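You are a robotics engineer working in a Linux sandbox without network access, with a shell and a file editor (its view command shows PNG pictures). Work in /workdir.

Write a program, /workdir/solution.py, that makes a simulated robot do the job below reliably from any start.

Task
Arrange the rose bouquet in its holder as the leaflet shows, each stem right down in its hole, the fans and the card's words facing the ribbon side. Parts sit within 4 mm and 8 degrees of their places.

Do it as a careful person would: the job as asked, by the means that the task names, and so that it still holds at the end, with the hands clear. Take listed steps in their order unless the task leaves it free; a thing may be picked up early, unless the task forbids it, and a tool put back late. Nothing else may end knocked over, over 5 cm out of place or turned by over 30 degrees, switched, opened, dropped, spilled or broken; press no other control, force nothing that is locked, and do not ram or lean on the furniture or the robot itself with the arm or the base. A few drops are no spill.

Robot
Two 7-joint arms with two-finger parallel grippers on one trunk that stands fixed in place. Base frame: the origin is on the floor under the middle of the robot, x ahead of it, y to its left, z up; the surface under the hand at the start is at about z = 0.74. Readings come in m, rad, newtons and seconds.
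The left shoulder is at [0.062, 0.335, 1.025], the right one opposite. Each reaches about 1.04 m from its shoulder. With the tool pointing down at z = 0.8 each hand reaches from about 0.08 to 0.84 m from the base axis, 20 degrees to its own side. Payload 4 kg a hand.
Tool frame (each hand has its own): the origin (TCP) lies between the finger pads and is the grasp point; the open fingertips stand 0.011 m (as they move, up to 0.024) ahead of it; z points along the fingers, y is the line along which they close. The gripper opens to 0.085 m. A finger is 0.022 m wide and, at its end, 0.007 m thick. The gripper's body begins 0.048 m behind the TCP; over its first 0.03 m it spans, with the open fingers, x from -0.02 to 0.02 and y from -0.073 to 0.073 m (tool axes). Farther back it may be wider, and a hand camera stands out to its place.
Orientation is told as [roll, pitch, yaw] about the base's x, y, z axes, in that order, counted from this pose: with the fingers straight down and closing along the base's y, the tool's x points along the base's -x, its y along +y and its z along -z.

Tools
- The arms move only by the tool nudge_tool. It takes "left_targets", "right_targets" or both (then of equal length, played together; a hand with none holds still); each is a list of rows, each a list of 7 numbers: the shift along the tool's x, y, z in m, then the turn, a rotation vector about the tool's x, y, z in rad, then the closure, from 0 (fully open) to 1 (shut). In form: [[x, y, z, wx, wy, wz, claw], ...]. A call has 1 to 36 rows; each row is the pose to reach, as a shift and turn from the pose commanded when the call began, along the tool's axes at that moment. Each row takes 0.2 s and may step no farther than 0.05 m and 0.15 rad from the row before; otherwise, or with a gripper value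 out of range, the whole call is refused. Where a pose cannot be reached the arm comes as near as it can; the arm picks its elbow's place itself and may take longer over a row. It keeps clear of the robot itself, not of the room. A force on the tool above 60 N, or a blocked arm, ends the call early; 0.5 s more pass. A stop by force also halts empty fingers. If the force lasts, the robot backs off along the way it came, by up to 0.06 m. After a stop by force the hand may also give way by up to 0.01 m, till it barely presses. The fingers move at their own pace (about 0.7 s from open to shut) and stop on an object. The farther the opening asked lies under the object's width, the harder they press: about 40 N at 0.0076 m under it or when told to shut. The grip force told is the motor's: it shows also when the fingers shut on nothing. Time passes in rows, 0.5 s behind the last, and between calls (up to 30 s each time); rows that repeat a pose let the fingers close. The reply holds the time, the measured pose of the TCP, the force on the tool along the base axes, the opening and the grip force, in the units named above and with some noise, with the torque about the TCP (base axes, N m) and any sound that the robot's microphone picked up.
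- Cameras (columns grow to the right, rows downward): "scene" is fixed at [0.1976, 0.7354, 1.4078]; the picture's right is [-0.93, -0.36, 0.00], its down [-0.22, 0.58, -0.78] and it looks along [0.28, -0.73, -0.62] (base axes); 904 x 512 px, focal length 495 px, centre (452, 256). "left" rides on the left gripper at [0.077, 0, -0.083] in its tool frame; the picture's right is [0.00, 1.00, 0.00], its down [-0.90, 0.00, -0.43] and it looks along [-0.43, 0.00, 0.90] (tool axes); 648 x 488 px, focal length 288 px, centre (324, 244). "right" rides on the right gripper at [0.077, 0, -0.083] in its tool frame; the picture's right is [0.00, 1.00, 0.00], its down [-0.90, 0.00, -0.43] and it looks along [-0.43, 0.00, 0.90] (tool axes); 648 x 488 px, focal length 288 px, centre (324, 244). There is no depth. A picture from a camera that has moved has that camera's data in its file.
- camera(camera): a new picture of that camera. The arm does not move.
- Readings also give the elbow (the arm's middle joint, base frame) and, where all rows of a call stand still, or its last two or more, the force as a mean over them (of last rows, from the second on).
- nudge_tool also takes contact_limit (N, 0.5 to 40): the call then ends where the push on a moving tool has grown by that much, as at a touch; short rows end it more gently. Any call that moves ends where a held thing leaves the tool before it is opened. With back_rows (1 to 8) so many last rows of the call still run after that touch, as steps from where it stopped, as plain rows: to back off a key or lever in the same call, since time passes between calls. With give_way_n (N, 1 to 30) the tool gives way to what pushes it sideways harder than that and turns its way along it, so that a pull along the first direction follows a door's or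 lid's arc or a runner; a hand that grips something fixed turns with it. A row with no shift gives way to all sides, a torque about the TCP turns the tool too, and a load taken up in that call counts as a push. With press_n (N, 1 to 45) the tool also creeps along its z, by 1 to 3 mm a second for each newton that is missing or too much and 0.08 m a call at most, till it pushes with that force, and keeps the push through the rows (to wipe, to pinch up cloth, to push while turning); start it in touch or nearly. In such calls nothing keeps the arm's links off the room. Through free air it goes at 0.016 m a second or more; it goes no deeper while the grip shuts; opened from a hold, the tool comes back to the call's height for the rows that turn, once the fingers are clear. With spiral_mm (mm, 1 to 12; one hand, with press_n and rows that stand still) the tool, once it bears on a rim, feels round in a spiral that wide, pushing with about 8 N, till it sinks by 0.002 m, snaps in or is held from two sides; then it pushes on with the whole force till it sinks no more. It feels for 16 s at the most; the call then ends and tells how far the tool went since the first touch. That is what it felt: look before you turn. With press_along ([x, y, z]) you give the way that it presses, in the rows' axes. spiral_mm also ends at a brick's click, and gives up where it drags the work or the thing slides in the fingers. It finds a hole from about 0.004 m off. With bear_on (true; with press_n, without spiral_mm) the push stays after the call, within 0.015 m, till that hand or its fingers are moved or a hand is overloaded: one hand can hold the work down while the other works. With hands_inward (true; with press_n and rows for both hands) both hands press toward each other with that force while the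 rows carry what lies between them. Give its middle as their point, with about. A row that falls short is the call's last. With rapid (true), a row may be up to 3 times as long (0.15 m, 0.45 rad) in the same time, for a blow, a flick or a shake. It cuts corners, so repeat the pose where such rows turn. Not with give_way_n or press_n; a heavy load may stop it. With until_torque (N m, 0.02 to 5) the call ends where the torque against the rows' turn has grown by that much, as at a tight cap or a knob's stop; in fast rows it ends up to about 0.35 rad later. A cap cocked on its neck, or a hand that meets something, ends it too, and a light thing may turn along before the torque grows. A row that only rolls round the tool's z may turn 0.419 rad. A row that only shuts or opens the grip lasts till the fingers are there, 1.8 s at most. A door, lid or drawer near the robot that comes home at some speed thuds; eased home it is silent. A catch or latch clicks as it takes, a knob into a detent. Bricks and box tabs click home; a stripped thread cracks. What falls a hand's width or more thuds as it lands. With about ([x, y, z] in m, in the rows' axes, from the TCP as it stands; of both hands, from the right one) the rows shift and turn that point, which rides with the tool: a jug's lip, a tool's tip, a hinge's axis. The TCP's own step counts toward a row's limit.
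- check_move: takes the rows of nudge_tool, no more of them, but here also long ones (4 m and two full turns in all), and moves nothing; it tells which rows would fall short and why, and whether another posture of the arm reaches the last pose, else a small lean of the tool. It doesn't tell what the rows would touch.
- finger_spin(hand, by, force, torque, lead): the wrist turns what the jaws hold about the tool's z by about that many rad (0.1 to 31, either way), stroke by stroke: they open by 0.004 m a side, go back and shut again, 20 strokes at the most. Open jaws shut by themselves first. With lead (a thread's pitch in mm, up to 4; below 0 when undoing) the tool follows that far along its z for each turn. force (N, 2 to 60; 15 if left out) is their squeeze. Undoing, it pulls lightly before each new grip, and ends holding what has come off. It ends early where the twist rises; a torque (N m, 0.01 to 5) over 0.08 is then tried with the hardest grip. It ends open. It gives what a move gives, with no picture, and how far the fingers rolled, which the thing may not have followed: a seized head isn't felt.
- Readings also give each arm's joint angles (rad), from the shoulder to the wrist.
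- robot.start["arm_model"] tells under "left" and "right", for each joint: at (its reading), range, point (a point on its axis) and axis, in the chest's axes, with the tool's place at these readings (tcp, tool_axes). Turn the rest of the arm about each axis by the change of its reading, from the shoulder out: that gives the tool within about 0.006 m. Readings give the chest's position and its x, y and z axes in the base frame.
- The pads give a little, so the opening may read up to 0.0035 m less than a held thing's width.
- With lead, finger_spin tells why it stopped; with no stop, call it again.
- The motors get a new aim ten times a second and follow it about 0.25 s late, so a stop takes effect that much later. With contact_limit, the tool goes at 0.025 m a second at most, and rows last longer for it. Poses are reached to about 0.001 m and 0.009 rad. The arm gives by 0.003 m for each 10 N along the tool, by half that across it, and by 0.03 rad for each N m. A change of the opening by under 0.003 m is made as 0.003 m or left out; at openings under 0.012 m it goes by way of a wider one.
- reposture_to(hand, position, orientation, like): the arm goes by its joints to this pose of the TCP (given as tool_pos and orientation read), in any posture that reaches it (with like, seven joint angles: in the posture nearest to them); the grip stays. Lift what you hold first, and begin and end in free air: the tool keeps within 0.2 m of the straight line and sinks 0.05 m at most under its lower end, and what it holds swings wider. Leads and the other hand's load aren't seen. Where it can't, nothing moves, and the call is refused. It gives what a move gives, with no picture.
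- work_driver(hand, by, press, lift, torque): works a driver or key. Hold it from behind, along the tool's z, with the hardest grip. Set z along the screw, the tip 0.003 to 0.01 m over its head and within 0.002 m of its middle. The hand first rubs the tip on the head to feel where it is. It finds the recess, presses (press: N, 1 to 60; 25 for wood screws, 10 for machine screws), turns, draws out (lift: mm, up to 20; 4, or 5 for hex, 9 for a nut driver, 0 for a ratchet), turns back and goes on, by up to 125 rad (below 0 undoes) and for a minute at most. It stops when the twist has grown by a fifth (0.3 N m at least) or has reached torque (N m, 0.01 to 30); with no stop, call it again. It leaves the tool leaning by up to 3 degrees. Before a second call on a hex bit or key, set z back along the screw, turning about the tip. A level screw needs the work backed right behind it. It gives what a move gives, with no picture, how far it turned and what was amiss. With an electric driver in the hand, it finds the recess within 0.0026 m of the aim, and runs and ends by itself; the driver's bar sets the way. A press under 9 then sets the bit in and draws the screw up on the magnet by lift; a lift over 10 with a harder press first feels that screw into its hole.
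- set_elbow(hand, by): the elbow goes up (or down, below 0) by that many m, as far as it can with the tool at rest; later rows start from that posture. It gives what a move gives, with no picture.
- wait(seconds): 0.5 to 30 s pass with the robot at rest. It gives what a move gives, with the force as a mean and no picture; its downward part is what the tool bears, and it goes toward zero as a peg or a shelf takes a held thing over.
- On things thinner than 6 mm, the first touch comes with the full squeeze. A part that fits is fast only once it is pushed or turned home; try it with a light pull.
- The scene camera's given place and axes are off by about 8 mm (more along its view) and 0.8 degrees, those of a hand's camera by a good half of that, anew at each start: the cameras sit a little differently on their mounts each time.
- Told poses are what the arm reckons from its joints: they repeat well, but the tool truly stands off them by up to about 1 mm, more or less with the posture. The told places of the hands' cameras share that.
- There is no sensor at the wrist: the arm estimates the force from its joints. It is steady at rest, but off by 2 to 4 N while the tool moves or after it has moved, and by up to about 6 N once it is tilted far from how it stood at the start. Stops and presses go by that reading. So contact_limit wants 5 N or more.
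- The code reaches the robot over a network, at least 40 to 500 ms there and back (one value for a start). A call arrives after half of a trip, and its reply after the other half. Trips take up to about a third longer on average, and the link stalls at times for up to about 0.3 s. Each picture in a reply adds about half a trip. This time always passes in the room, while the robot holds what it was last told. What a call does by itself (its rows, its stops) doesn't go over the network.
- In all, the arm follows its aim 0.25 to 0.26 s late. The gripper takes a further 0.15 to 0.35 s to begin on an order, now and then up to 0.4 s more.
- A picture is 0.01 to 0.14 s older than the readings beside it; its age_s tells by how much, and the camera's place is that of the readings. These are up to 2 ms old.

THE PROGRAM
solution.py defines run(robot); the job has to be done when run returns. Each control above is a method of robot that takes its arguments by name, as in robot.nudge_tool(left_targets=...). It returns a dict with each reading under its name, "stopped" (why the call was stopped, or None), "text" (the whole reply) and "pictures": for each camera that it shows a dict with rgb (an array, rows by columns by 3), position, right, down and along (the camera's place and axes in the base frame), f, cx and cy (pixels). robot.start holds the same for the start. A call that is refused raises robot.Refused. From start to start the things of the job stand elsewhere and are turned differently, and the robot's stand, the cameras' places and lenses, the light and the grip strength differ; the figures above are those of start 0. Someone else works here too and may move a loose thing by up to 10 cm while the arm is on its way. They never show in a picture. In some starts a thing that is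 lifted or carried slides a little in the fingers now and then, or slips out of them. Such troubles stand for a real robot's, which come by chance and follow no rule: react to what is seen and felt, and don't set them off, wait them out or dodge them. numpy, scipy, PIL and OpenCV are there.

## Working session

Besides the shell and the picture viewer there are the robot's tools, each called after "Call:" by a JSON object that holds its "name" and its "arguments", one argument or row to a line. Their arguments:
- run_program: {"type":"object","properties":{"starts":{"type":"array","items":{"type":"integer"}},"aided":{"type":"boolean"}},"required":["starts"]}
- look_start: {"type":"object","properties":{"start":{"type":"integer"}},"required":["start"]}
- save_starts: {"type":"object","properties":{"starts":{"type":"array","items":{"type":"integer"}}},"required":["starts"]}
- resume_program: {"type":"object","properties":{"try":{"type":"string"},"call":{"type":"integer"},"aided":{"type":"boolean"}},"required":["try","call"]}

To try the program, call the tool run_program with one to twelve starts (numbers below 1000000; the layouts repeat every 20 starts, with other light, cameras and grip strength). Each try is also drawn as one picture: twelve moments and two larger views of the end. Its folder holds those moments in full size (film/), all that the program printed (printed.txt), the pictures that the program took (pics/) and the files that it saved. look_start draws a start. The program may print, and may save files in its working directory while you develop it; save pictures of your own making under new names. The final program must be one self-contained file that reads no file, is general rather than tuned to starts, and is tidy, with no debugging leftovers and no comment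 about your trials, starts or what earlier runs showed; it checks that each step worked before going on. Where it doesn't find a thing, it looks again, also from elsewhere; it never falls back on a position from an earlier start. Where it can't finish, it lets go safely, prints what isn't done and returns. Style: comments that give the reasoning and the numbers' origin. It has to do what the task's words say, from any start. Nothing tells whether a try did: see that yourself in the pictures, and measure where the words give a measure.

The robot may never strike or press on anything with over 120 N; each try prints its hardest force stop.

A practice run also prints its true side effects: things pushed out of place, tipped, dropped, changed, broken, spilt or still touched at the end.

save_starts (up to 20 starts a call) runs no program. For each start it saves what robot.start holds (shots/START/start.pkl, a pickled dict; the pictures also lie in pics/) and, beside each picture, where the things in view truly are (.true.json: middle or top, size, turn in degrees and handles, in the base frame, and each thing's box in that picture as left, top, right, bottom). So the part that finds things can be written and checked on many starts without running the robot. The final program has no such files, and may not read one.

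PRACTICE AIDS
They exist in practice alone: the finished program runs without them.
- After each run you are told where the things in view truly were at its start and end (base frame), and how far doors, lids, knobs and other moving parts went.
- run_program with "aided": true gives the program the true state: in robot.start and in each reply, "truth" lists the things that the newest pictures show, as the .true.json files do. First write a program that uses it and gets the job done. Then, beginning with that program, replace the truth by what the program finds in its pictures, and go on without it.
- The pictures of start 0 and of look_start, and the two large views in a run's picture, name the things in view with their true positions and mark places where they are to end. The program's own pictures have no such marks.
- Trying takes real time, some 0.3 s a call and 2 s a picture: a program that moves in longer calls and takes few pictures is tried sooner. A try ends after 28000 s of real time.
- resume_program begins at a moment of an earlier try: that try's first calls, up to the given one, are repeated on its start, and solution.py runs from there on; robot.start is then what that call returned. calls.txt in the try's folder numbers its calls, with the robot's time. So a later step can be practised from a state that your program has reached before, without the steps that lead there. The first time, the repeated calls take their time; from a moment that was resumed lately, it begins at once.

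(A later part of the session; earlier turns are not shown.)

```bash
cd /workdir; cat src/a_base.py src/b_view.py src/c_arm.py
```

```text
"""Arranges the rose bouquet in its holder as the leaflet shows."""
import collections
import functools
import itertools
from dataclasses import dataclass, replace

import cv2
import numpy as np
from scipy import ndimage
from scipy.optimize import least_squares
from scipy.spatial.transform import Rotation
from scipy.stats import siegelslopes


# ----------------------------------------------------------------------------------------------
# Geometry. Lengths are in m, angles in rad; a pose is a 4 x 4 matrix in the base frame.
# ----------------------------------------------------------------------------------------------

X, Y, Z = np.eye(3)
DEG = np.pi / 180


def length(v):
    return np.sqrt(np.einsum("...i,...i->...", v, v))


def unit(v):
    v = np.asarray(v, float)
    return v / np.maximum(length(v), 1e-12)[..., None]


def heading(azimuth, slope=0.0):
    """The direction at this azimuth that rises by this slope."""
    return np.array([np.cos(azimuth) * np.cos(slope), np.sin(azimuth) * np.cos(slope), np.sin(slope)])


def turn(vectors):
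    """Rotation matrices from rotation vectors."""
    vectors = np.asarray(vectors, float)
    return Rotation.from_rotvec(vectors.reshape(-1, 3)).as_matrix().reshape(vectors.shape + (3,))


def turn_vector(matrices):
    return Rotation.from_matrix(matrices).as_rotvec()


def frame(z, x=None):
    """Axes (as columns) with this z, and with x as near to the given one as can be."""
    z = unit(z)
    if x is None or length(np.cross(z, x)) < 1e-6:
        x = np.eye(3)[np.argmin(np.abs(z))]
    y = unit(np.cross(z, x))
    return np.stack([np.cross(y, z), y, z], 1)


def pose(position=(0, 0, 0), axes=np.eye(3)):
    position, axes = np.asarray(position, float), np.asarray(axes, float)
    matrix = np.zeros(np.broadcast_shapes(position.shape[:-1], axes.shape[:-2]) + (4, 4))
    matrix[..., :3, :3], matrix[..., :3, 3], matrix[..., 3, 3] = axes, position, 1
    return matrix


def spun(angle):
    """The pose that is turned by this angle about z."""
    return pose(axes=turn(np.multiply.outer(angle, Z)))


def shifted(poses, shift):
    return pose(poses[..., :3, 3] + shift, poses[..., :3, :3])


def inverse(poses):
    return np.linalg.inv(poses)


def carry(poses, points):
    """Points given in the frame of each pose, seen from the base."""
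    points = np.asarray(points, float)
    if points.ndim == 1:
        return poses[..., :3, :3] @ points + poses[..., :3, 3]
    return points @ np.swapaxes(poses[..., :3, :3], -1, -2) + poses[..., None, :3, 3]


def between(first, last, shares):
    """Poses on the straight way from one pose to another."""
    shares = np.asarray(shares, float)[:, None]
    twist = turn_vector(first[:3, :3].T @ last[:3, :3])
    return pose(first[:3, 3] + shares * (last[:3, 3] - first[:3, 3]), first[:3, :3] @ turn(shares * twist))


class Solid:
    """A box, or a cylinder about its z, that stands for a part of a thing or of the robot."""

    def __init__(self, place, half, is_round=False):
        self.place, self.half, self.is_round = place, np.asarray(half, float), is_round

    @staticmethod
    def box(x, y, z):
        low, high = np.sort(np.array([x, y, z], float), 1).T
        return Solid(pose((low + high) / 2), (high - low) / 2)

    @staticmethod
    def rod(radius, start, end):
        start, end = (np.multiply(Z, p) if np.isscalar(p) else np.asarray(p, float) for p in (start, end))
        return Solid(pose((start + end) / 2, frame(end - start)), [radius, radius, length(end - start) / 2], True)

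    def at(self, place):
        return Solid(place @ self.place, self.half, self.is_round)

    def grown(self, by):
        return Solid(self.place, np.maximum(self.half + by, 0.0005), self.is_round)

    def distance(self, points):
        """How far the points lie outside; below zero inside."""
        local = np.abs((points - self.place[:3, 3]) @ self.place[:3, :3])
        if self.is_round:
            out = np.stack([np.hypot(local[..., 0], local[..., 1]), local[..., 2]], -1) - self.half[1:]
        else:
            out = local - self.half
        return length(np.maximum(out, 0)) + np.minimum(out.max(-1), 0)

    def skin(self, spacing):
        """Points on the surface, about this far apart."""
        lines = [np.linspace(-1, 1, int(np.ceil(2 * h / spacing)) + 1) for h in self.half]
        grid = np.stack(np.meshgrid(*lines), -1).reshape(-1, 3)
        grid = grid[np.abs(grid).max(1) == 1]
        if self.is_round:
            grid[:, :2] = unit(grid[:, :2]) * np.abs(grid[:, :2]).max(1, keepdims=True)
        return carry(self.place, grid * self.half)

    def hides(self, eye, points):
        """Whether the solid, taken as a box, lies on the sight line from the eye to each point."""
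        axes = self.place[:3, :3]
        start, way = (eye - self.place[:3, 3]) @ axes, (points - eye) @ axes + 1e-12
        half = self.half * ([0.85, 0.85, 1] if self.is_round else 1)
        a, b = (-half - start) / way, (half - start) / way
        enter, leave = np.minimum(a, b).max(-1), np.maximum(a, b).min(-1)
        return (enter < leave) & (enter < 1) & (leave > 0)


def clearance(points, solids, enough=0.05):
    """The least distance from each set of points (last but one axis) to the solids, up to `enough`."""
    least = np.full(points.shape[:-2], float(enough))
    low, high = points.min(-2), points.max(-2)
    middle, radius = (low + high) / 2, length(high - low) / 2
    for solid in solids:
        near = solid.distance(middle) - radius < least
        if near.any():
            least[near] = np.minimum(least[near], solid.distance(points[near]).min(-1))
    return least


# ----------------------------------------------------------------------------------------------
# Pictures
# ----------------------------------------------------------------------------------------------

class View:
    """A picture of a hand's camera, with the means to get from its pixels to the room and back."""

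    def __init__(self, picture, arm, robot_parts):
        self.rgb, self.arm, self.robot_parts = picture["rgb"], arm, robot_parts
        self.told = pose(picture["position"], frame(picture["along"], picture["right"]))
        self.focal = float(picture["f"])
        self.middle = np.array([picture["cx"], picture["cy"]]) - 0.5    # pixel centres are whole numbers

    @property
    def place(self):
        return self.told @ self.arm.mount

    @property
    def eye(self):
        return self.place[:3, 3]

    def project(self, points):
        place, middle = self.place.astype(points.dtype), self.middle.astype(points.dtype)
        local = (points - place[:3, 3]) @ place[:3, :3]
        return local[..., :2] * (self.focal / np.maximum(local[..., 2:], 1e-3)) + middle

    def shows(self, points):
        return (np.abs(self.project(points) - self.middle) < self.middle).all(-1)

    def sees(self, point, solids):
        return self.shows(point) and not any(solid.hides(self.eye, point) for solid in self.robot_parts + solids)

    def rays(self, pixels):
        flat = (np.asarray(pixels, float) - self.middle) / self.focal
        return unit(np.concatenate([flat, np.ones_like(flat[..., :1])], -1) @ self.place[:3, :3].T)

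    def on_level(self, pixels, height):
        rays = self.rays(pixels)
        return self.eye + rays * (height - self.eye[2]) / np.minimum(rays[..., 2:], -1e-3)


# Where the hand can show in its own picture, at any opening (column, row).
OWN_HAND = np.array([[0, 350], [130, 330], [180, 283], [470, 283], [520, 330], [648, 350], [648, 488], [0, 488]])


def landmarks(view):
    """Marked points of a picture: their sight lines in the camera's frame, and their descriptions.

    They are sought in the picture as it would look from straight above, where level surfaces look
    the same in all views.
    """
    size, spacing = 640, 0.0011
    middle = view.on_level(view.middle - [0, 90], 0.76)
    corner = middle - np.array([1, 1, 0]) * size * spacing / 2
    grid = np.dstack([*np.meshgrid(np.arange(size), np.arange(size)), np.zeros((size, size))])
    pixels = view.project(corner + grid * spacing).astype(np.float32)
    free = cv2.fillPoly(np.full(view.rgb.shape[:2], 255, np.uint8), [OWN_HAND], 0)
    free = cv2.erode(cv2.remap(free, pixels, None, cv2.INTER_NEAREST), np.ones((11, 11)))
    grey = cv2.remap(cv2.cvtColor(view.rgb, cv2.COLOR_RGB2GRAY), pixels, None, cv2.INTER_CUBIC)
    grey = (np.sqrt(grey / 255) * 255).astype(np.uint8)      # brings out what lies in the shade
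    sift = cv2.SIFT_create(1500, contrastThreshold=0.012, enable_precise_upscale=True)
    spots = {spot.pt: cv2.KeyPoint(*spot.pt, spot.size, 0, 0, spot.octave) for spot in sift.detect(grey, free)}
    spots, descriptions = sift.compute(grey, list(spots.values()))
    if len(spots) < 3:
        return np.zeros((0, 3)), np.zeros((0, 128), np.float32)
    points = corner + np.array([(*spot.pt, 0) for spot in spots]) * spacing
    local = carry(inverse(view.place), points)
    return local / local[:, 2:], np.sqrt(descriptions / np.maximum(descriptions.sum(1, keepdims=True), 1))


def calibrate(arm, views):
    """Finds how the camera sits on the hand, which is told only to within some mm and half a degree.

    The mount is the one that makes the two sight lines meet for each point that shows in two
    pictures. The pictures must differ in roll and in tilt.
    """
    marks, told, focal = [landmarks(view) for view in views], np.array([view.told for view in views]), views[0].focal
    pairs = []
    for i, k in itertools.combinations(range(len(views)), 2):
        if min(len(marks[i][0]), len(marks[k][0])) < 3:
            continue
        a, b = marks[i][0] @ told[i, :3, :3].T, marks[k][0] @ told[k, :3, :3].T
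        miss = unit(np.cross(told[i, :3, 3] - told[k, :3, 3], a)) @ b.T
        gaps = np.sqrt(np.maximum(2 - 2 * marks[i][1] @ marks[k][1].T, 0))
        gaps[np.abs(miss) * focal > 15] = 2                  # the mount's error can't be more than that
        best, second = np.partition(gaps, 1, 1)[:, :2].T
        pairs += [(i, k, marks[i][0][n], marks[k][0][np.argmin(gaps[n])])
                  for n in np.flatnonzero((best < 0.7 * second) & (best < 0.45))]
    if len(pairs) < 100:
        raise Setback(f"too few points to calibrate the {arm.side} camera")
    first, second, first_rays, second_rays = map(np.array, zip(*pairs))

    def misses(mount):
        places = told @ pose(mount[:3], turn(mount[3:]))
        a = np.einsum("nij,nj->ni", places[first, :3, :3], first_rays)
        b = np.einsum("nij,nj->ni", places[second, :3, :3], second_rays)
        base = places[first, :3, 3] - places[second, :3, 3]
        across_a, across_b = np.cross(base, a), np.cross(base, b)
        pixels = focal * (a * across_b).sum(1) / np.hypot(length(across_a), length(across_b) + 1e-9)
        return np.r_[pixels, mount / 0.02]                   # the last terms hold what the pictures leave open

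    mount = np.zeros(6)
    for pixels in (4, 1, 0.35):
        mount = least_squares(misses, mount, loss="cauchy", f_scale=pixels, x_scale=0.01).x
    arm.mount = pose(mount[:3], turn(mount[3:]))


# ----------------------------------------------------------------------------------------------
# The robot: its shape, its kinematics and its moves
# ----------------------------------------------------------------------------------------------

FULL_OPENING = 0.0853
TOOL_AT_REST = np.diag([-1.0, 1.0, -1.0])          # the tool's axes at roll = pitch = yaw = 0
CAMERA_PLACE = np.array([0.077, 0.0, -0.083])      # in the tool frame, as the manual gives it
ROW_SHIFT, ROW_TURN, MOST_ROWS = 0.048, 0.145, 36  # just under what nudge_tool allows
TOUCH = 6.0                                        # N: the force reading wanders by up to 4 N in a move


class Setback(Exception):
    """A step did not work; the job looks again and has another go."""


class Surprise(Setback):
    """Things are not as they were thought to be, and the whole table has to be looked at anew."""


def fingertip(opening):
    """How far the fingertips stand ahead of the TCP: they swing forward as they close."""
    return np.interp(opening, [0.017, 0.051, 0.068, FULL_OPENING], [0.0245, 0.021, 0.017, 0.011])


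def finger_solids(opening):
    """Both fingers in the tool frame: a thin end, the thicker rest of the pad, and the knuckle."""
    tip, inner = fingertip(opening), opening / 2
    return [Solid.box((-wide, wide), (side * inner, side * (inner + thick)), (tip - back, tip - front))
            for side in (-1, 1)
            for wide, thick, front, back in ((0.011, 0.007, 0, 0.007), (0.011, 0.013, 0.007, 0.039),
                                             (0.018, 0.034, 0.039, 0.065))]


# The rest of the hand in the tool frame, measured in pictures that the other hand took of it.
HAND_SOLIDS = [
    Solid.box((-0.020, 0.020), (-0.074, 0.074), (-0.085, -0.046)),    # palm and finger links
    Solid.rod(0.040, -0.15, -0.075),                                   # motor housing
    Solid.box((-0.057, -0.03), (-0.018, 0.018), (-0.120, -0.081)),    # connector
    Solid.box((0.03, 0.100), (-0.022, 0.022), (-0.118, -0.080)),      # camera on its bracket
    Solid.box((0.03, 0.082), (-0.046, 0.046), (-0.168, -0.138)),      # module on the wrist
    Solid.rod(0.048, -0.33, -0.15),                                    # wrist
]
HAND_SKINS = [solid.skin(0.02 if solid.half[2] > 0.05 else 0.013) for solid in HAND_SOLIDS]
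LINK_RADIUS = 0.055
HIGH_POSTURE = [0.1, 0, 1.4, 0, 1.5]     # joints 2 to 6 with the hand drawn back, high over the table
JOINT_LEVERS = np.array([0.7, 0.7, 0.5, 0.6, 0.4, 0.4, 0.12])   # how far the hand moves per rad, at most


def finger_skins(opening):
    return [solid.skin(0.005 if solid.half[0] < 0.015 else 0.01) for solid in finger_solids(opening)]


class Arm:
    """One arm. `readings` is shared by both arms and always holds the newest reply."""

    def __init__(self, robot, side, readings):
        self.robot, self.side, self.readings = robot, side, readings
        model = robot.start["arm_model"][side]
        chest = pose(robot.start["chest position"], np.transpose(robot.start["chest axes"]))
        self.model_angles = np.array(model["at"])
        self.lowest, self.highest = np.transpose(model["range"])
        self.joint_points = carry(chest, model["point"])
        self.joint_axes = unit(model["axis"] @ chest[:3, :3].T)
        self.model_tool = chest @ pose(model["tcp"], frame(model["tool_axes"][2], model["tool_axes"][0]))
        self.shoulder = self.joint_points[1]
        self.opening = self.width          # the opening that is asked of the fingers
        self.mount = np.eye(4)             # how the camera truly sits, against what is told
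        self.cast = np.zeros(2, np.float32)   # and its colour cast
        self.load = None                   # the thing in the fingers
        self.grip = None                   # the way it was gripped
        self.hold = None                   # and its pose in the tool frame

    # ---- readings

    def read(self, name):
        return np.array(self.readings[f"{self.side}_{name}"], float)

    @property
    def tool(self):
        axes = Rotation.from_euler("xyz", self.read("orientation")).as_matrix() @ TOOL_AT_REST
        return pose(self.read("tool_pos"), axes)

    @property
    def angles(self):
        return self.read("joint angles")

    @property
    def width(self):
        return float(self.read("gripper_width"))

    # ---- kinematics

    def forward(self, angles):
        """Tool poses, joint points and joint axes for rows of joint angles."""
        angles = np.atleast_2d(angles)
        turns = turn((angles - self.model_angles)[..., None] * self.joint_axes)
        axes, shift = np.tile(np.eye(3), (len(angles), 1, 1)), np.zeros((len(angles), 3))
        points, directions = np.empty((2, len(angles), 7, 3))
        for i in range(7):
            points[:, i], directions[:, i] = axes @ self.joint_points[i] + shift, axes @ self.joint_axes[i]
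            axes = axes @ turns[:, i]
            shift = points[:, i] - axes @ self.joint_points[i]
        return pose(shift, axes) @ self.model_tool, points, directions

    def converge(self, goals, seeds, steps=24):
        """Joint angles near the seeds that reach the goals, and whether they do.

        The spare joint keeps the elbow up and the joints off their stops. The last joint is left
        free and wrapped afterwards, since it can be wound either way round.
        """
        angles = np.array(np.broadcast_to(seeds, (len(goals), 7)))
        low, high = self.lowest + 0.1, self.highest - 0.1
        for step in range(steps + 1):
            tools, points, directions = self.forward(angles)
            twist = turn_vector(goals[:, :3, :3] @ tools[:, :3, :3].transpose(0, 2, 1))
            error = np.hstack([goals[:, :3, 3] - tools[:, :3, 3], 0.3 * twist])
            if step == steps:
                break
            swing = np.cross(directions, tools[:, None, :3, 3] - points)
            rates = np.concatenate([swing, 0.3 * directions], 2)
            ease = 0.5 * (np.maximum(low + 0.3 - angles, 0) - np.maximum(angles - high + 0.3, 0))
            ease[:, 2], ease[:, 6] = -0.3 * angles[:, 2], 0
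            ease *= step < steps - 6
            rest = error - np.einsum("nji,nj->ni", rates, ease)
            normal = rates.transpose(0, 2, 1) @ rates + 1e-4 * np.eye(6)
            change = (rates @ np.linalg.solve(normal, rest[..., None]))[..., 0] + ease
            angles += change * np.minimum(1, 0.5 / (np.abs(change).max(1, keepdims=True) + 1e-9))
            angles[:, :6] = np.clip(angles[:, :6], low[:6], high[:6])
        angles[:, 6] = (angles[:, 6] + np.pi) % (2 * np.pi) - np.pi
        # An elbow that is all but straight leaves no reach in hand for corrections.
        sound = (np.abs(angles[:, [2, 4, 6]]) < [0.8, 2.1, 2.8]).all(1) & (angles[:, 3] > 0.4)
        return angles, sound & (length(error) < 0.001)

    def solve(self, goals):
        """The handiest elbow-up posture for each tool pose, and whether there is one."""
        wrists = np.array([[0, 1.3], [1.3, 1.3], [-1.3, 1.3], [0, -0.8]])
        seeds = np.tile([0, 0.6, 0, 1.4, 0, 0, 0], (len(goals), len(wrists), 1))
        seeds[..., 4:6] = wrists
        way = carry(goals, -0.31 * Z) - self.shoulder
        seeds[..., 0] = np.sign(self.joint_axes[0, 2]) * np.arctan2(way[:, 1], way[:, 0])[:, None]
        angles, reached = self.converge(np.repeat(goals, len(wrists), 0), seeds.reshape(-1, 7))
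        angles, reached = angles.reshape(seeds.shape), reached.reshape(seeds.shape[:2])
        best = np.argmin(np.abs(angles[..., 4]) + 1.5 * (angles[..., 5] < 0) + 100 * ~reached, 1)
        rows = np.arange(len(goals))
        return angles[rows, best], reached[rows, best]

    def link_points(self, angles):
        """Points along the middle of the upper arm's outer half and of the forearm."""
        points = self.forward(angles)[1]
        shares = np.linspace(0, 1, 7)[:, None]
        return np.concatenate([points[:, i, None] + shares * (points[:, k, None] - points[:, i, None])
                               for i, k in ((2, 3), (3, 5))], 1)

    def skin(self):
        """Points on the hand and on what it holds, in the tool frame."""
        load = [solid.skin(0.01) for solid in self.load.solids(self.hold)] if self.load else []
        return np.vstack(HAND_SKINS + finger_skins(self.width) + load)

    def room(self, angles, solids):
        """The clearance between the solids and the arm with its load, for rows of joint angles."""
        hand = clearance(carry(self.forward(angles)[0], self.skin()), solids)
        return np.minimum(hand, clearance(self.link_points(angles), solids, 0.05 + LINK_RADIUS) - LINK_RADIUS)

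    def raised(self, angles):
        """This posture and some above it: with the tool lifted straight, or with the arm leaned back."""
        tool = self.forward(angles)[0][0]
        ways = unit([Z, Z - tool[:3, 2], Z + 0.7 * unit(self.shoulder + 0.42 * X - tool[:3, 3])])
        lifted, reached = self.converge(shifted(tool, np.vstack([size * ways for size in (0.06, 0.13, 0.22)])), angles, 12)
        leaned = [angles + size * np.array([0, -1, 0, share, 0, 1 - share, 0]) for size, share in ((0.25, 0), (0.5, 0.5), (0.8, 0.6))]
        return np.vstack([angles, lifted[reached], np.clip(leaned, self.lowest + 0.1, self.highest - 0.1)])

    def route(self, goal, solids):
        """Postures that lead to the goal clear of the solids, or None.

        The way may go by a raised posture at either end and by a high one half way. It keeps 25 mm
        of room where it can, and less toward an end that has less.
        """
        ends = np.array([self.angles, goal])
        end_points, end_rooms = self.forward(ends)[0][:, :3, 3], self.room(ends, solids) - 0.003
        high = np.r_[ends[:, 0].mean(), HIGH_POSTURE, ends[:, 6].mean()]

        @functools.cache
        def leg(first, last):
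            way = np.linspace(first, last, int(np.abs(np.subtract(last, first) * JOINT_LEVERS).max() / 0.02) + 2)[1:]
            needs = (end_rooms + 0.2 * length(self.forward(way)[0][:, None, :3, 3] - end_points)).min(1)
            margin = 0.025
            for k in range(min(4, len(way))):
                if margin > 0.006:
                    rooms = self.room(way[k::4], solids)
                    margin = rooms[rooms < needs[k::4]].min(initial=margin)
            return way, margin

        options = [np.array([ends[0], first, *middle, last, goal])
                   for first, middle, last in itertools.product(self.raised(ends[0]), ([], [high]), self.raised(goal))]
        best, best_margin = None, 0.006
        for corners in sorted(options, key=lambda corners: length(np.diff(corners, axis=0) * JOINT_LEVERS).sum()):
            legs = list(itertools.pairwise(map(tuple, corners)))
            if all(leg(*pair)[1] > best_margin + 0.002 for pair in [legs[0], legs[-1]] + legs[1:-1]):
                best = np.vstack([ends[0]] + [leg(*pair)[0] for pair in legs])
                best_margin = min(leg(*pair)[1] for pair in legs)
                if best_margin > 0.02:
                    break
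        return best

    def solids(self):
        """The arm as it stands, for the other arm to keep clear of."""
        tool, points = self.tool, self.forward(self.angles)[1][0]
        parts = [solid.at(tool) for solid in HAND_SOLIDS + finger_solids(self.width)]
        parts += [Solid.rod(LINK_RADIUS, points[i], points[k]) for i, k in ((1, 3), (3, 5))]
        parts += [Solid(pose(points[i]), [LINK_RADIUS] * 3, True) for i in (3, 5)]
        return parts + (self.load.solids(tool @ self.hold) if self.load else [])

    # ---- moves

    def call(self, name, **arguments):
        """Makes a call, keeps its readings and returns why it was stopped, if it was."""
        try:
            self.readings.update(getattr(self.robot, name)(**arguments))
        except self.robot.Refused as refusal:
            raise Setback(f"the {self.side} arm refused a move: {refusal}") from refusal
        return self.readings["stopped"]

    def rows(self, tools):
        steps = inverse(self.tool) @ tools
        claw = np.full(len(steps), np.clip(1 - self.opening / FULL_OPENING, 0, 1))
        return np.column_stack([steps[:, :3, 3], turn_vector(steps[:, :3, :3]), claw]).tolist()

    def nudge(self, tools, **options):
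        return self.call("nudge_tool", **{f"{self.side}_targets": self.rows(tools)}, **options)

    def glide(self, goal, stride=ROW_SHIFT, **options):
        """Moves the tool straight to a pose near by. Returns why it was stopped, if it was."""
        step = inverse(self.tool) @ goal
        count = max(length(step[:3, 3]) / stride, length(turn_vector(step[:3, :3])) / ROW_TURN)
        count = int(min(count + 1, MOST_ROWS - 1))
        return self.nudge(between(self.tool, goal, np.minimum(np.arange(1, count + 2) / count, 1)), **options)

    def set_opening(self, opening):
        """Foam that gives under the fingers may end the call early, as if it had left them."""
        self.opening = opening
        if self.nudge(np.array([self.tool] * 3)):
            self.nudge(np.array([self.tool] * 3))

    def holds_something(self):
        """Empty fingers shut to nothing. The reading is noisy by 0.5 mm, and the card only 2 mm thick."""
        for _ in range(3):
            if self.width > 0.0012:
                return True
            self.call("wait", seconds=0.5)
        return False

    def follow(self, postures):
        """Takes the tool along the way that the joints would take it through these postures."""
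        tools = self.forward(postures)[0]
        steps = inverse(tools[:-1]) @ tools[1:]
        turns = length(turn_vector(steps[:, :3, :3]))
        effort = np.cumsum(np.r_[0, np.maximum(length(steps[:, :3, 3]) / ROW_SHIFT, turns / ROW_TURN) + 1e-9])
        marks = np.linspace(0, effort[-1], int(effort[-1] * 1.1) + 2)[1:]
        way = np.column_stack([np.interp(marks, effort, column) for column in postures.T])
        while len(way):
            tools = self.forward(way[:MOST_ROWS - 1])[0]
            # Rows are rotation vectors from the call's first pose. Far from it they step wider
            # than the tool turns, and a new call has to begin.
            rows = np.vstack([np.zeros(7), self.rows(tools)])
            fits = (length(np.diff(rows[:, 3:6], axis=0)) < 0.149) & (length(rows[1:, 3:6]) < 2.6)
            count = max(1, int(np.argmin(np.r_[fits, False])))
            check = self.robot.check_move(**{f"{self.side}_targets": self.rows(tools[:count])})
            if check.get(f"{self.side} hand would fall short"):
                stopped = self.reposture(way[count - 1])
            else:
                stopped = self.nudge(tools[list(range(count)) + [count - 1] * (count == len(way))])
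                # In rows the arm picks its own elbow; plans hold only for the posture they chose.
                if not stopped and np.abs(self.angles - way[count - 1]).max() > 0.6:
                    stopped = self.reposture(way[count - 1])
            if stopped:
                raise Surprise(f"the {self.side} arm was stopped on its way: {stopped}")
            way = way[count:]

    def reposture(self, angles):
        goal = self.forward(angles)[0][0]
        orientation = Rotation.from_matrix(goal[:3, :3] @ TOOL_AT_REST).as_euler("xyz")
        return self.call("reposture_to", hand=self.side, position=goal[:3, 3].tolist(),
                         orientation=orientation.tolist(), like=np.asarray(angles).tolist())
```

```bash
cd /workdir; cat src/d_things.py
```

```text
# ----------------------------------------------------------------------------------------------
# The things of the job. Their sizes were measured in close pictures from the hands' cameras.
# ----------------------------------------------------------------------------------------------

TABLE, BOARD = 0.740, 0.748          # the table's top, and that of the boards that the parts come on


def sphere(count):
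    """Directions spread evenly over all sides."""
    steps = np.arange(count) + 0.5
    return heading(steps * np.pi * (3 - np.sqrt(5)), np.arcsin(1 - 2 * steps / count)).T


def lattice(x, y, z):
    return np.stack(np.meshgrid(x, y, z, indexing="ij"), -1).reshape(-1, 3)


def sleeve(radius, low, high, rings, around=6):
    """Points that wind round the z axis."""
    angles = np.arange(rings * around) * (2 * np.pi / around + 0.1)
    return np.column_stack([radius * np.cos(angles), radius * np.sin(angles), np.linspace(low, high, len(angles))])


def outline(corners, spacing):
    """Points along the closed line through these corners."""
    corners = np.asarray(corners, float)
    return np.vstack([np.linspace(a, b, int(length(b - a) / spacing) + 1, endpoint=False)
                      for a, b in zip(corners, np.roll(corners, -1, 0))])


@dataclass(eq=False)
class Grip:
    """A way to hold a part."""
    place: np.ndarray      # the tool's pose in the part's frame
    width: float           # the part's width there
    cost: float
    final: bool            # whether the part can be set into the holder with it

    @property
    def opening(self):
        """5 mm to spare on each side covers the error of a close look."""
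        return np.clip(self.width + 0.010, 0.016, FULL_OPENING)

    @property
    def release(self):
        """Fingers that let go are centred on the part and need less room."""
        return np.clip(self.width + 0.006, 0.013, FULL_OPENING)


def grips(height, width, slants, reaches, final, flips=(0,), cost=0.0):
    """Grips across the part's y at a point of its z. The tool comes from above, slanted about that y
    by so many degrees, and the fingertips reach so far past the point; the first reach is the best."""
    found = []
    for slant, (rank, reach), flip in itertools.product(slants, enumerate(reaches), flips):
        axes = turn(flip * Z) @ turn(slant * DEG * Y) @ TOOL_AT_REST
        place = pose(height * Z + axes[:, 2] * (reach - fingertip(width)), axes)
        found.append(Grip(place, width, cost + 0.4 * rank + final * abs(slant) / 50, final))
    return found


def stick_grips(height):
    """For the card or a fan that lies flat. The hand slants toward its top, and a corner of each pad
    goes down to the table beside the stick, at this height."""
    found = []
    for slant in both_ways(50, 60, 68):
        rise, run = np.sin(abs(slant) * DEG), np.cos(slant * DEG)
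        reach = (STEM / 2 - 0.011 * run) / rise
        found += grips(height + reach * run - 0.011 * rise, STEM, [slant], [reach], False, (np.pi / 2, -np.pi / 2))
    return found


def both_ways(*slants):
    return sorted({sign * slant for slant in slants for sign in (-1, 1)})


@dataclass(eq=False)
class Bed:
    """A way to put a part down on a spot of the table whose x points at the shoulder."""
    release: np.ndarray    # its pose when the fingers open
    rest: np.ndarray       # and when it has settled
    cost: float


@dataclass(eq=False)
class Mark:
    """Points of a thing that have a colour; with a weight below zero, points that don't have it."""
    colour: str
    weight: float
    points: np.ndarray
    flat: bool = False     # they lie on a sheet across the thing's y


@dataclass(eq=False)
class Kind:
    """A sort of thing, in its own frame."""
    name: str
    solids: list           # the room that it takes
    marks: list            # its looks
    colours: set           # all the colours that it may show
    middle: np.ndarray     # the point that a fit turns it about
    grips: list = ()
    turns: tuple = (0,)    # the turns about its z that leave it the same
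    size: float = 0.0      # its length along z
    bare: float = 0.0      # how much of that is bare stem
    beds: list = ()
    sure: float = 0.35     # the score that tells it from what only looks like it


@dataclass(eq=False)
class Thing:
    kind: Kind
    place: np.ndarray
    score: float = 1.0     # how well the last pictures of it agreed, from -1 to 1
    standing: bool = False  # whether its stem is in a hole
    laid: int = 0          # how often the robot has laid it down

    @property
    def middle(self):
        return carry(self.place, self.kind.middle)

    @property
    def certain(self):
        return self.score > self.kind.sure

    @property
    def axis(self):
        return self.place[:3, 2]

    def solids(self, place=None):
        return [solid.at(self.place if place is None else place) for solid in self.kind.solids]


# Whatever has a stem has its origin at the stem's tip and its z along the stem. The card and the
# fans face along their -y.
ALL_ROUND = tuple(np.arange(24) * 15 * DEG)
STEM = 0.0047


def flower_beds(size, thickness, lying):
    """For a flower that lies with its axis so many degrees off the upright. The wrist comes at it best
    if its head points 70 degrees beside the shoulder. Where the hand is in the way, one end is set
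    down and the other falls."""
    def on_table(tilt):
        axes = turn(tilt * DEG * Y)
        lowest = min(-STEM / 2, 0.8 * size * axes[2, 2] - thickness / 2 * axes[0, 2], size * axes[2, 2] - thickness / 3)
        return pose([-size / 2, 0, -lowest], axes)

    return [Bed(spun(aside * DEG) @ on_table(lying + off), spun(aside * DEG) @ on_table(lying), abs(abs(aside) - 70) / 60 + abs(off) / 15)
            for aside in both_ways(20, 45, 70, 95) for off in (0, -20, -45, 20)]


def rose(colour):
    head = np.vstack([sleeve(radius, s, s, 1, 9) @ turn(100 * s * Z) for s, radius in
                      ((0.080, 0.011), (0.086, 0.0155), (0.093, 0.0175), (0.100, 0.018), (0.106, 0.0145), (0.094, 0.007))])
    return Kind(f"{colour} rose",
                [Solid.rod(0.0025, 0, 0.047), Solid.rod(0.015, 0.047, 0.076), Solid.rod(0.0205, 0.076, 0.108)],
                [Mark(colour, 1, head), Mark("green", 1, sleeve(0, 0.003, 0.05, 3)), Mark("green", 0.5, sleeve(0.006, 0.054, 0.070, 2)),
                 Mark("green", 0.3, sleeve(0, 0.002, 0.009, 1, 3)), Mark("green", -0.3, sleeve(0, -0.010, -0.003, 1, 3))],
                {colour, "green", "sage"}, 0.094 * Z, turns=ALL_ROUND, size=0.108, bare=0.045,
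                beds=flower_beds(0.108, 0.041, 80),
                grips=grips(0.094, 0.041, both_ways(0, 15, 30, 40, 50, 60), (0.014, 0.009, 0.004), True)
                + grips(0.094, 0.041, both_ways(75, 90, 110, 130), (0.012, 0.007), False)
                + grips(0.030, STEM, both_ways(90, 103), (0.006, 0.004), False, cost=0.5)
                + grips(0.022, STEM, both_ways(60, 77, 120, 135, 150), (0.005, 0.001), False, cost=0.5))


RED, PINK, WHITE = ROSES = rose("red"), rose("pink"), rose("white")

EUCALYPTUS = Kind("eucalyptus sprig", [Solid.rod(0.0025, 0, 0.064), Solid.rod(0.015, 0.064, 0.158)],
                  [Mark("green", 1, sleeve(0, 0.04, 0.153, 6)), Mark("green", 0.5, sleeve(0, 0.003, 0.04, 2)),
                   Mark("sage", 1, sleeve(0.005, 0.066, 0.154, 8)), Mark("green", -0.3, sleeve(0.011, 0.005, 0.055, 3)),
                   Mark("green", -0.2, np.outer([-0.010, -0.007, -0.004, 0.163, 0.166, 0.169], Z))],
                  {"green", "sage"}, 0.110 * Z, turns=ALL_ROUND, size=0.158, bare=0.064,
                  beds=flower_beds(0.158, 0.030, 92),
                  # Its round leaves slip out of the pads unless these reach well past its axis.
                  grips=grips(0.136, 0.029, both_ways(0, 15, 30, 40, 50, 60), (0.011,), True)
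                  + [grip for height in (0.085, 0.11, 0.13) for grip in grips(height, 0.029, both_ways(65, 90, 115), (0.012, 0.008), False)]
                  + [grip for height in (0.02, 0.038) for grip in grips(height, STEM, both_ways(65, 90, 115), (0.006, 0.003), False, cost=0.3)])

# The card and the fans can't be laid down flat. As a last resort they are let go with their tips on the table.
ON_TIP = [Bed(spun(aside), spun(aside), 0) for aside in np.arange(4) * np.pi / 2]

CARD_PLATE = [[x, 0, z] for x, z in ((-0.025, 0.123), (0.025, 0.123), (0.025, 0.157), (-0.025, 0.157))]
CARD = Kind("card", [Solid.rod(0.0025, 0, 0.12), Solid.box((-0.028, 0.028), (-0.002, 0.002), (0.12, 0.16))],
            [Mark("white", 1, outline(CARD_PLATE, 0.005), True), Mark("gold", 0.5, sleeve(0, 0.025, 0.115, 3))],
            {"white", "gold", "pink", "crimson"}, 0.14 * Z, size=0.160, bare=0.12, beds=ON_TIP,
            grips=grips(0.147, 0.002, both_ways(0, 15, 30, 45, 60), (0.011,), True, (0, np.pi)) + stick_grips(0.05))


def fan_points(radii, angles):
    """Points on the fan's leaf, which spreads from 43 mm up its stick."""
    radii, angles = (grid.ravel() for grid in np.meshgrid(radii, np.multiply(angles, DEG)))
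    return np.column_stack([radii * np.sin(angles), 0 * radii, 0.043 + radii * np.cos(angles)])


FAN = Kind("fan", [Solid.rod(0.0025, 0, 0.05)] + [Solid.box((-half, half), (-0.004, 0.004), z) for half, z in
                                                  ((0.018, (0.043, 0.085)), (0.038, (0.085, 0.13)), (0.060, (0.13, 0.19)))],
           [Mark("crimson", 1, fan_points(np.linspace(0.015, 0.13, 8), [-20, -10, 0, 10, 20]), True),
            Mark("gold", 0.7, fan_points([0.143], np.linspace(-22, 22, 15)), True)],
           {"crimson", "gold", "red", "pink"}, 0.13 * Z, size=0.190, bare=0.043, sure=0.6, beds=ON_TIP,
           grips=grips(0.176, 0.004, both_ways(0, 15, 30, 45), (0.011,), True, (0, np.pi)) + stick_grips(0.039))
SHEETS = CARD, FAN


def strip(name, height):
    """A foam strip: its origin is in the middle of its top, its x along it.

    To set it in, the fingers take only its top 14 mm, since the strip in the next bay is no more than
    20 mm lower. One that has toppled is taken by another face and stood on its end, where the
    fingers can get at its top.
    """
    middle, half = -height / 2 * Z, np.array([0.104, 0.022, height / 2])
    section = lattice(0, [-0.02, 0.02], [-0.002, 0.002 - height])
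    edges = [np.linspace(-0.102 * X, 0.102 * X, 18) + corner for corner in section]
    edges += [outline(section[[0, 1, 3, 2]], 0.012) + end * X for end in (-0.102, 0.102)]
    found = []
    for quarter, slant, along in itertools.product(range(4), both_ways(0, 15, 30, 45, 60), both_ways(0, 0.02, 0.04, 0.06, 0.085)):
        if slant * along > 0 if abs(slant) >= 45 else quarter == 0:     # a hand that slants far leans outward
            face = pose(middle + along * X, turn(quarter * np.pi / 2 * X))
            depths = np.array([0.022] if quarter else [0.014, 0.011])
            reaches = (depths - 0.011 * np.sin(abs(slant) * DEG)) / np.cos(slant * DEG)
            for grip in grips(half[2 - quarter % 2], 2 * half[1 + quarter % 2], [slant], reaches, quarter == 0):
                cost = 15 * abs(along) if grip.final else 2 + 15 * abs(abs(along) - 0.06)
                found.append(replace(grip, place=face @ grip.place, cost=grip.cost + cost))
    upright = [(spun(yaw * DEG) @ pose(height * Z), 0) for yaw in range(0, 180, 30)]
    on_end = [(spun(aside * DEG) @ pose(0.104 * Z - middle[2] * X, turn(90 * DEG * Y)), 1.5) for aside in both_ways(0, 35, 70, 105)]
    return Kind(name, [Solid(pose(middle), half)], [Mark("green", 1, np.vstack(edges))], {"green", "sage"}, 0 * Z,
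                turns=(0, np.pi), size=height, sure=0.6, grips=found,
                beds=[Bed(place, place, cost) for place, cost in upright + on_end])


LOW, MEDIUM, TALL = STRIPS = strip("low strip", 0.044), strip("medium strip", 0.064), strip("tall strip", 0.084)
STRIP_HOLES = {LOW: [-0.052, 0, 0.052], MEDIUM: [-0.078, -0.026, 0.026, 0.078], TALL: [-0.090, -0.046, 0, 0.046, 0.090]}

# The holder's origin is on the table under its middle; the ribbon is on its -y side. Its sides
# slope up from the low front to the high back, behind which the fans' sockets stand.
HOLDER_FLOOR = 0.006
BAYS = {LOW: -0.057, MEDIUM: -0.008, TALL: 0.041}
STRIP_DEPTHS = {LOW: 0.037, MEDIUM: 0.050, TALL: 0.064}      # how far the rim rises beside each bay
SOCKETS = np.array([[-0.066, 0.075, 0.070], [0.066, 0.075, 0.070]])


def holder_rim(out, down=0.0):
    """Points this far outside the inner edge of the holder's gold rim."""
    x, front, back = 0.1045 + out, -0.0792 - out, 0.0632 + out
    return outline([[-x, front, 0.0305], [x, front, 0.0305], [x, back, 0.0685], [-x, back, 0.0685]], 0.012) - down * Z


HOLDER = Kind("holder",
              [Solid.box((-0.1085, 0.1085), y, (0, top)) for y, top in (((-0.088, -0.079), 0.032), ((0.063, 0.068), 0.070))]
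              + [Solid.box((side * 0.1045, side * 0.1085), y, (0, top)) for side in (-1, 1) for y, top in
                 (((-0.080, -0.033), 0.043), ((-0.033, 0.016), 0.056), ((0.016, 0.064), 0.069))]
              + [Solid.rod(0.008, socket * [1, 1, 0.3], socket) for socket in SOCKETS]
              + [Solid.box((-0.1085, 0.1085), (-0.08, 0.064), (0, HOLDER_FLOOR))],
              [Mark("crimson", 1, holder_rim(-0.0014)), Mark("crimson", -1, holder_rim(0.0014)), Mark("gold", 0.4, holder_rim(0.0018)),
               Mark("crimson", 0.4, holder_rim(-0.003, 0.012)), Mark("crimson", -0.3, holder_rim(0.008, -0.003)),
               Mark("gold", 0.1, np.vstack([sleeve(0.0055, 0, 0, 1) + socket for socket in SOCKETS]))],
              {"crimson", "gold", "red", "pink", "white"}, 0.04 * Z)

# The rack's origin is on the table under its middle; its four rails run along its y. The stems
# go through the rails and stand on the board.
RAIL_X = np.array([-0.11625, -0.03875, 0.03875, 0.11625])
RACK_HOLES = lattice(RAIL_X, [-0.078, 0, 0.078], BOARD - TABLE)
RACK = Kind("rack", [Solid.box((x - 0.012, x + 0.012), (-0.09, 0.09), (0, 0.030)) for x in RAIL_X]
            + [Solid.box((-0.145, 0.145), (-0.112, 0.112), (0, BOARD - TABLE))],
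            [Mark("pine", 1, lattice(np.add.outer(RAIL_X, [-0.009, 0.009]).ravel(), np.linspace(-0.087, 0.087, 9), 0.030)),
             Mark("pine", -1, lattice(np.linspace(-0.0775, 0.0775, 3), np.linspace(-0.1, 0.1, 7), 0.008)),
             Mark("pine", 0.3, lattice(RAIL_X, [-0.086, 0.086], 0.030)), Mark("pine", -0.3, lattice(RAIL_X, [-0.098, 0.098], 0.030))], set(), 0 * Z)

# The block that a fan stands in at first, in that fan's frame.
FAN_STAND = Solid.box((-0.016, 0.016), (-0.016, 0.016), (-0.008, 0.029))

# The leaflet's origin is in the middle of its lower edge; it leans back along its x by 30 degrees.
LEAFLET_FACE = pose(axes=turn(30 * DEG * Y))
LEAFLET = Kind("leaflet", [Solid.box((0, 0.004), (-0.212, 0.212), (0, 0.307)).at(LEAFLET_FACE),
                           Solid.box((0, 0.197), (-0.212, 0.212), (0, 0.004))],
               [Mark("wood", sign, carry(LEAFLET_FACE, points)) for sign, gap in ((-1, -0.004), (1, 0.005)) for points in
                (lattice(0, np.linspace(-0.2, 0.2, 20), 0) - gap * np.array([0.5, 0, 0.9]),
                 lattice(0, [-0.21 - gap, 0.21 + gap], np.linspace(0.005, 0.15, 10)))],
               {"white", "green", "sage", "red", "pink", "crimson", "gold"}, 0 * Z)
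# Its lowest row of panels, against which parts may lean, is blank but for two pictures.
LEAFLET_PRINT = [Solid.box((0, 0.001), y, z).at(LEAFLET_FACE) for y, z in
                 (((-0.212, 0.212), (0.098, 0.307)), ((0.066, 0.139), (0.012, 0.092)), ((-0.149, -0.053), (0.012, 0.084)))]

# The table's origin is its near right corner. Walls stand behind it and on its right.
TABLE_DEPTH, TABLE_WIDTH = 0.825, 1.55
TABLE_TOP = Kind("table", [Solid.box((0, TABLE_DEPTH), (0, TABLE_WIDTH), (-0.2, 0)),
                           Solid.box((TABLE_DEPTH, 1.5), (-1, 2), (-0.2, 2)), Solid.box((-1, 1.5), (-1, 0.01), (-0.2, 2))],
                 [Mark("wood", np.sign(inside), points) for inside in (0.008, -0.008) for points in
                  (lattice(inside, np.linspace(0.05, 1.2, 20), 0), lattice(np.linspace(0.05, 0.6, 20), inside, 0))],
                 set(), 0.6 * Y)


# ----------------------------------------------------------------------------------------------
# The leaflet's arrangement
# ----------------------------------------------------------------------------------------------

@dataclass(eq=False)
class Slot:
    """The place of one part in the holder."""
    step: int
    name: str
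    kind: Kind
    mouth: np.ndarray      # in the holder's frame: a hole's mouth, or the middle of a strip's top
    depth: float = 0.0     # of the hole
    foam: "Slot" = None    # the slot of the strip that the hole is in
    part: Thing = None
    in_rack: bool = False  # a hole of the rack, in the rack's frame, for a part that is in the way


FOAM_DEPTH, SOCKET_DEPTH, RACK_DEPTH = 0.036, 0.030, 0.022      # as felt with a stem


def arrangement():
    """The slots in the leaflet's order. Within its step for the back row the roses come first: the
    hand could not reach down to them beside the taller sprigs."""
    tops = {kind: np.array([0, BAYS[kind], HOLDER_FLOOR + kind.size]) for kind in STRIPS}
    slots = [Slot(step, kind.name, kind, tops[kind]) for step, kind in enumerate(STRIPS)]
    rows = {LOW: ("front", [(3, PINK), (3, WHITE), (3, PINK)]),
            MEDIUM: ("middle", [(4, RED), (4, WHITE), (4, WHITE), (4, RED)]),
            TALL: ("back", [(6, EUCALYPTUS), (5, RED), (7, CARD), (5, RED), (6, EUCALYPTUS)])}
    for foam, (row, parts) in rows.items():
        for number, (x, (step, kind)) in enumerate(zip(STRIP_HOLES[foam], parts), 1):
            slots.append(Slot(step, f"{kind.name} in hole {number} of the {row} row", kind, tops[foam] + x * X,
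                              FOAM_DEPTH, slots[STRIPS.index(foam)]))
    slots += [Slot(8, f"fan in socket {number}", FAN, socket, SOCKET_DEPTH) for number, socket in enumerate(SOCKETS, 1)]
    return sorted(slots, key=lambda slot: slot.step)
```

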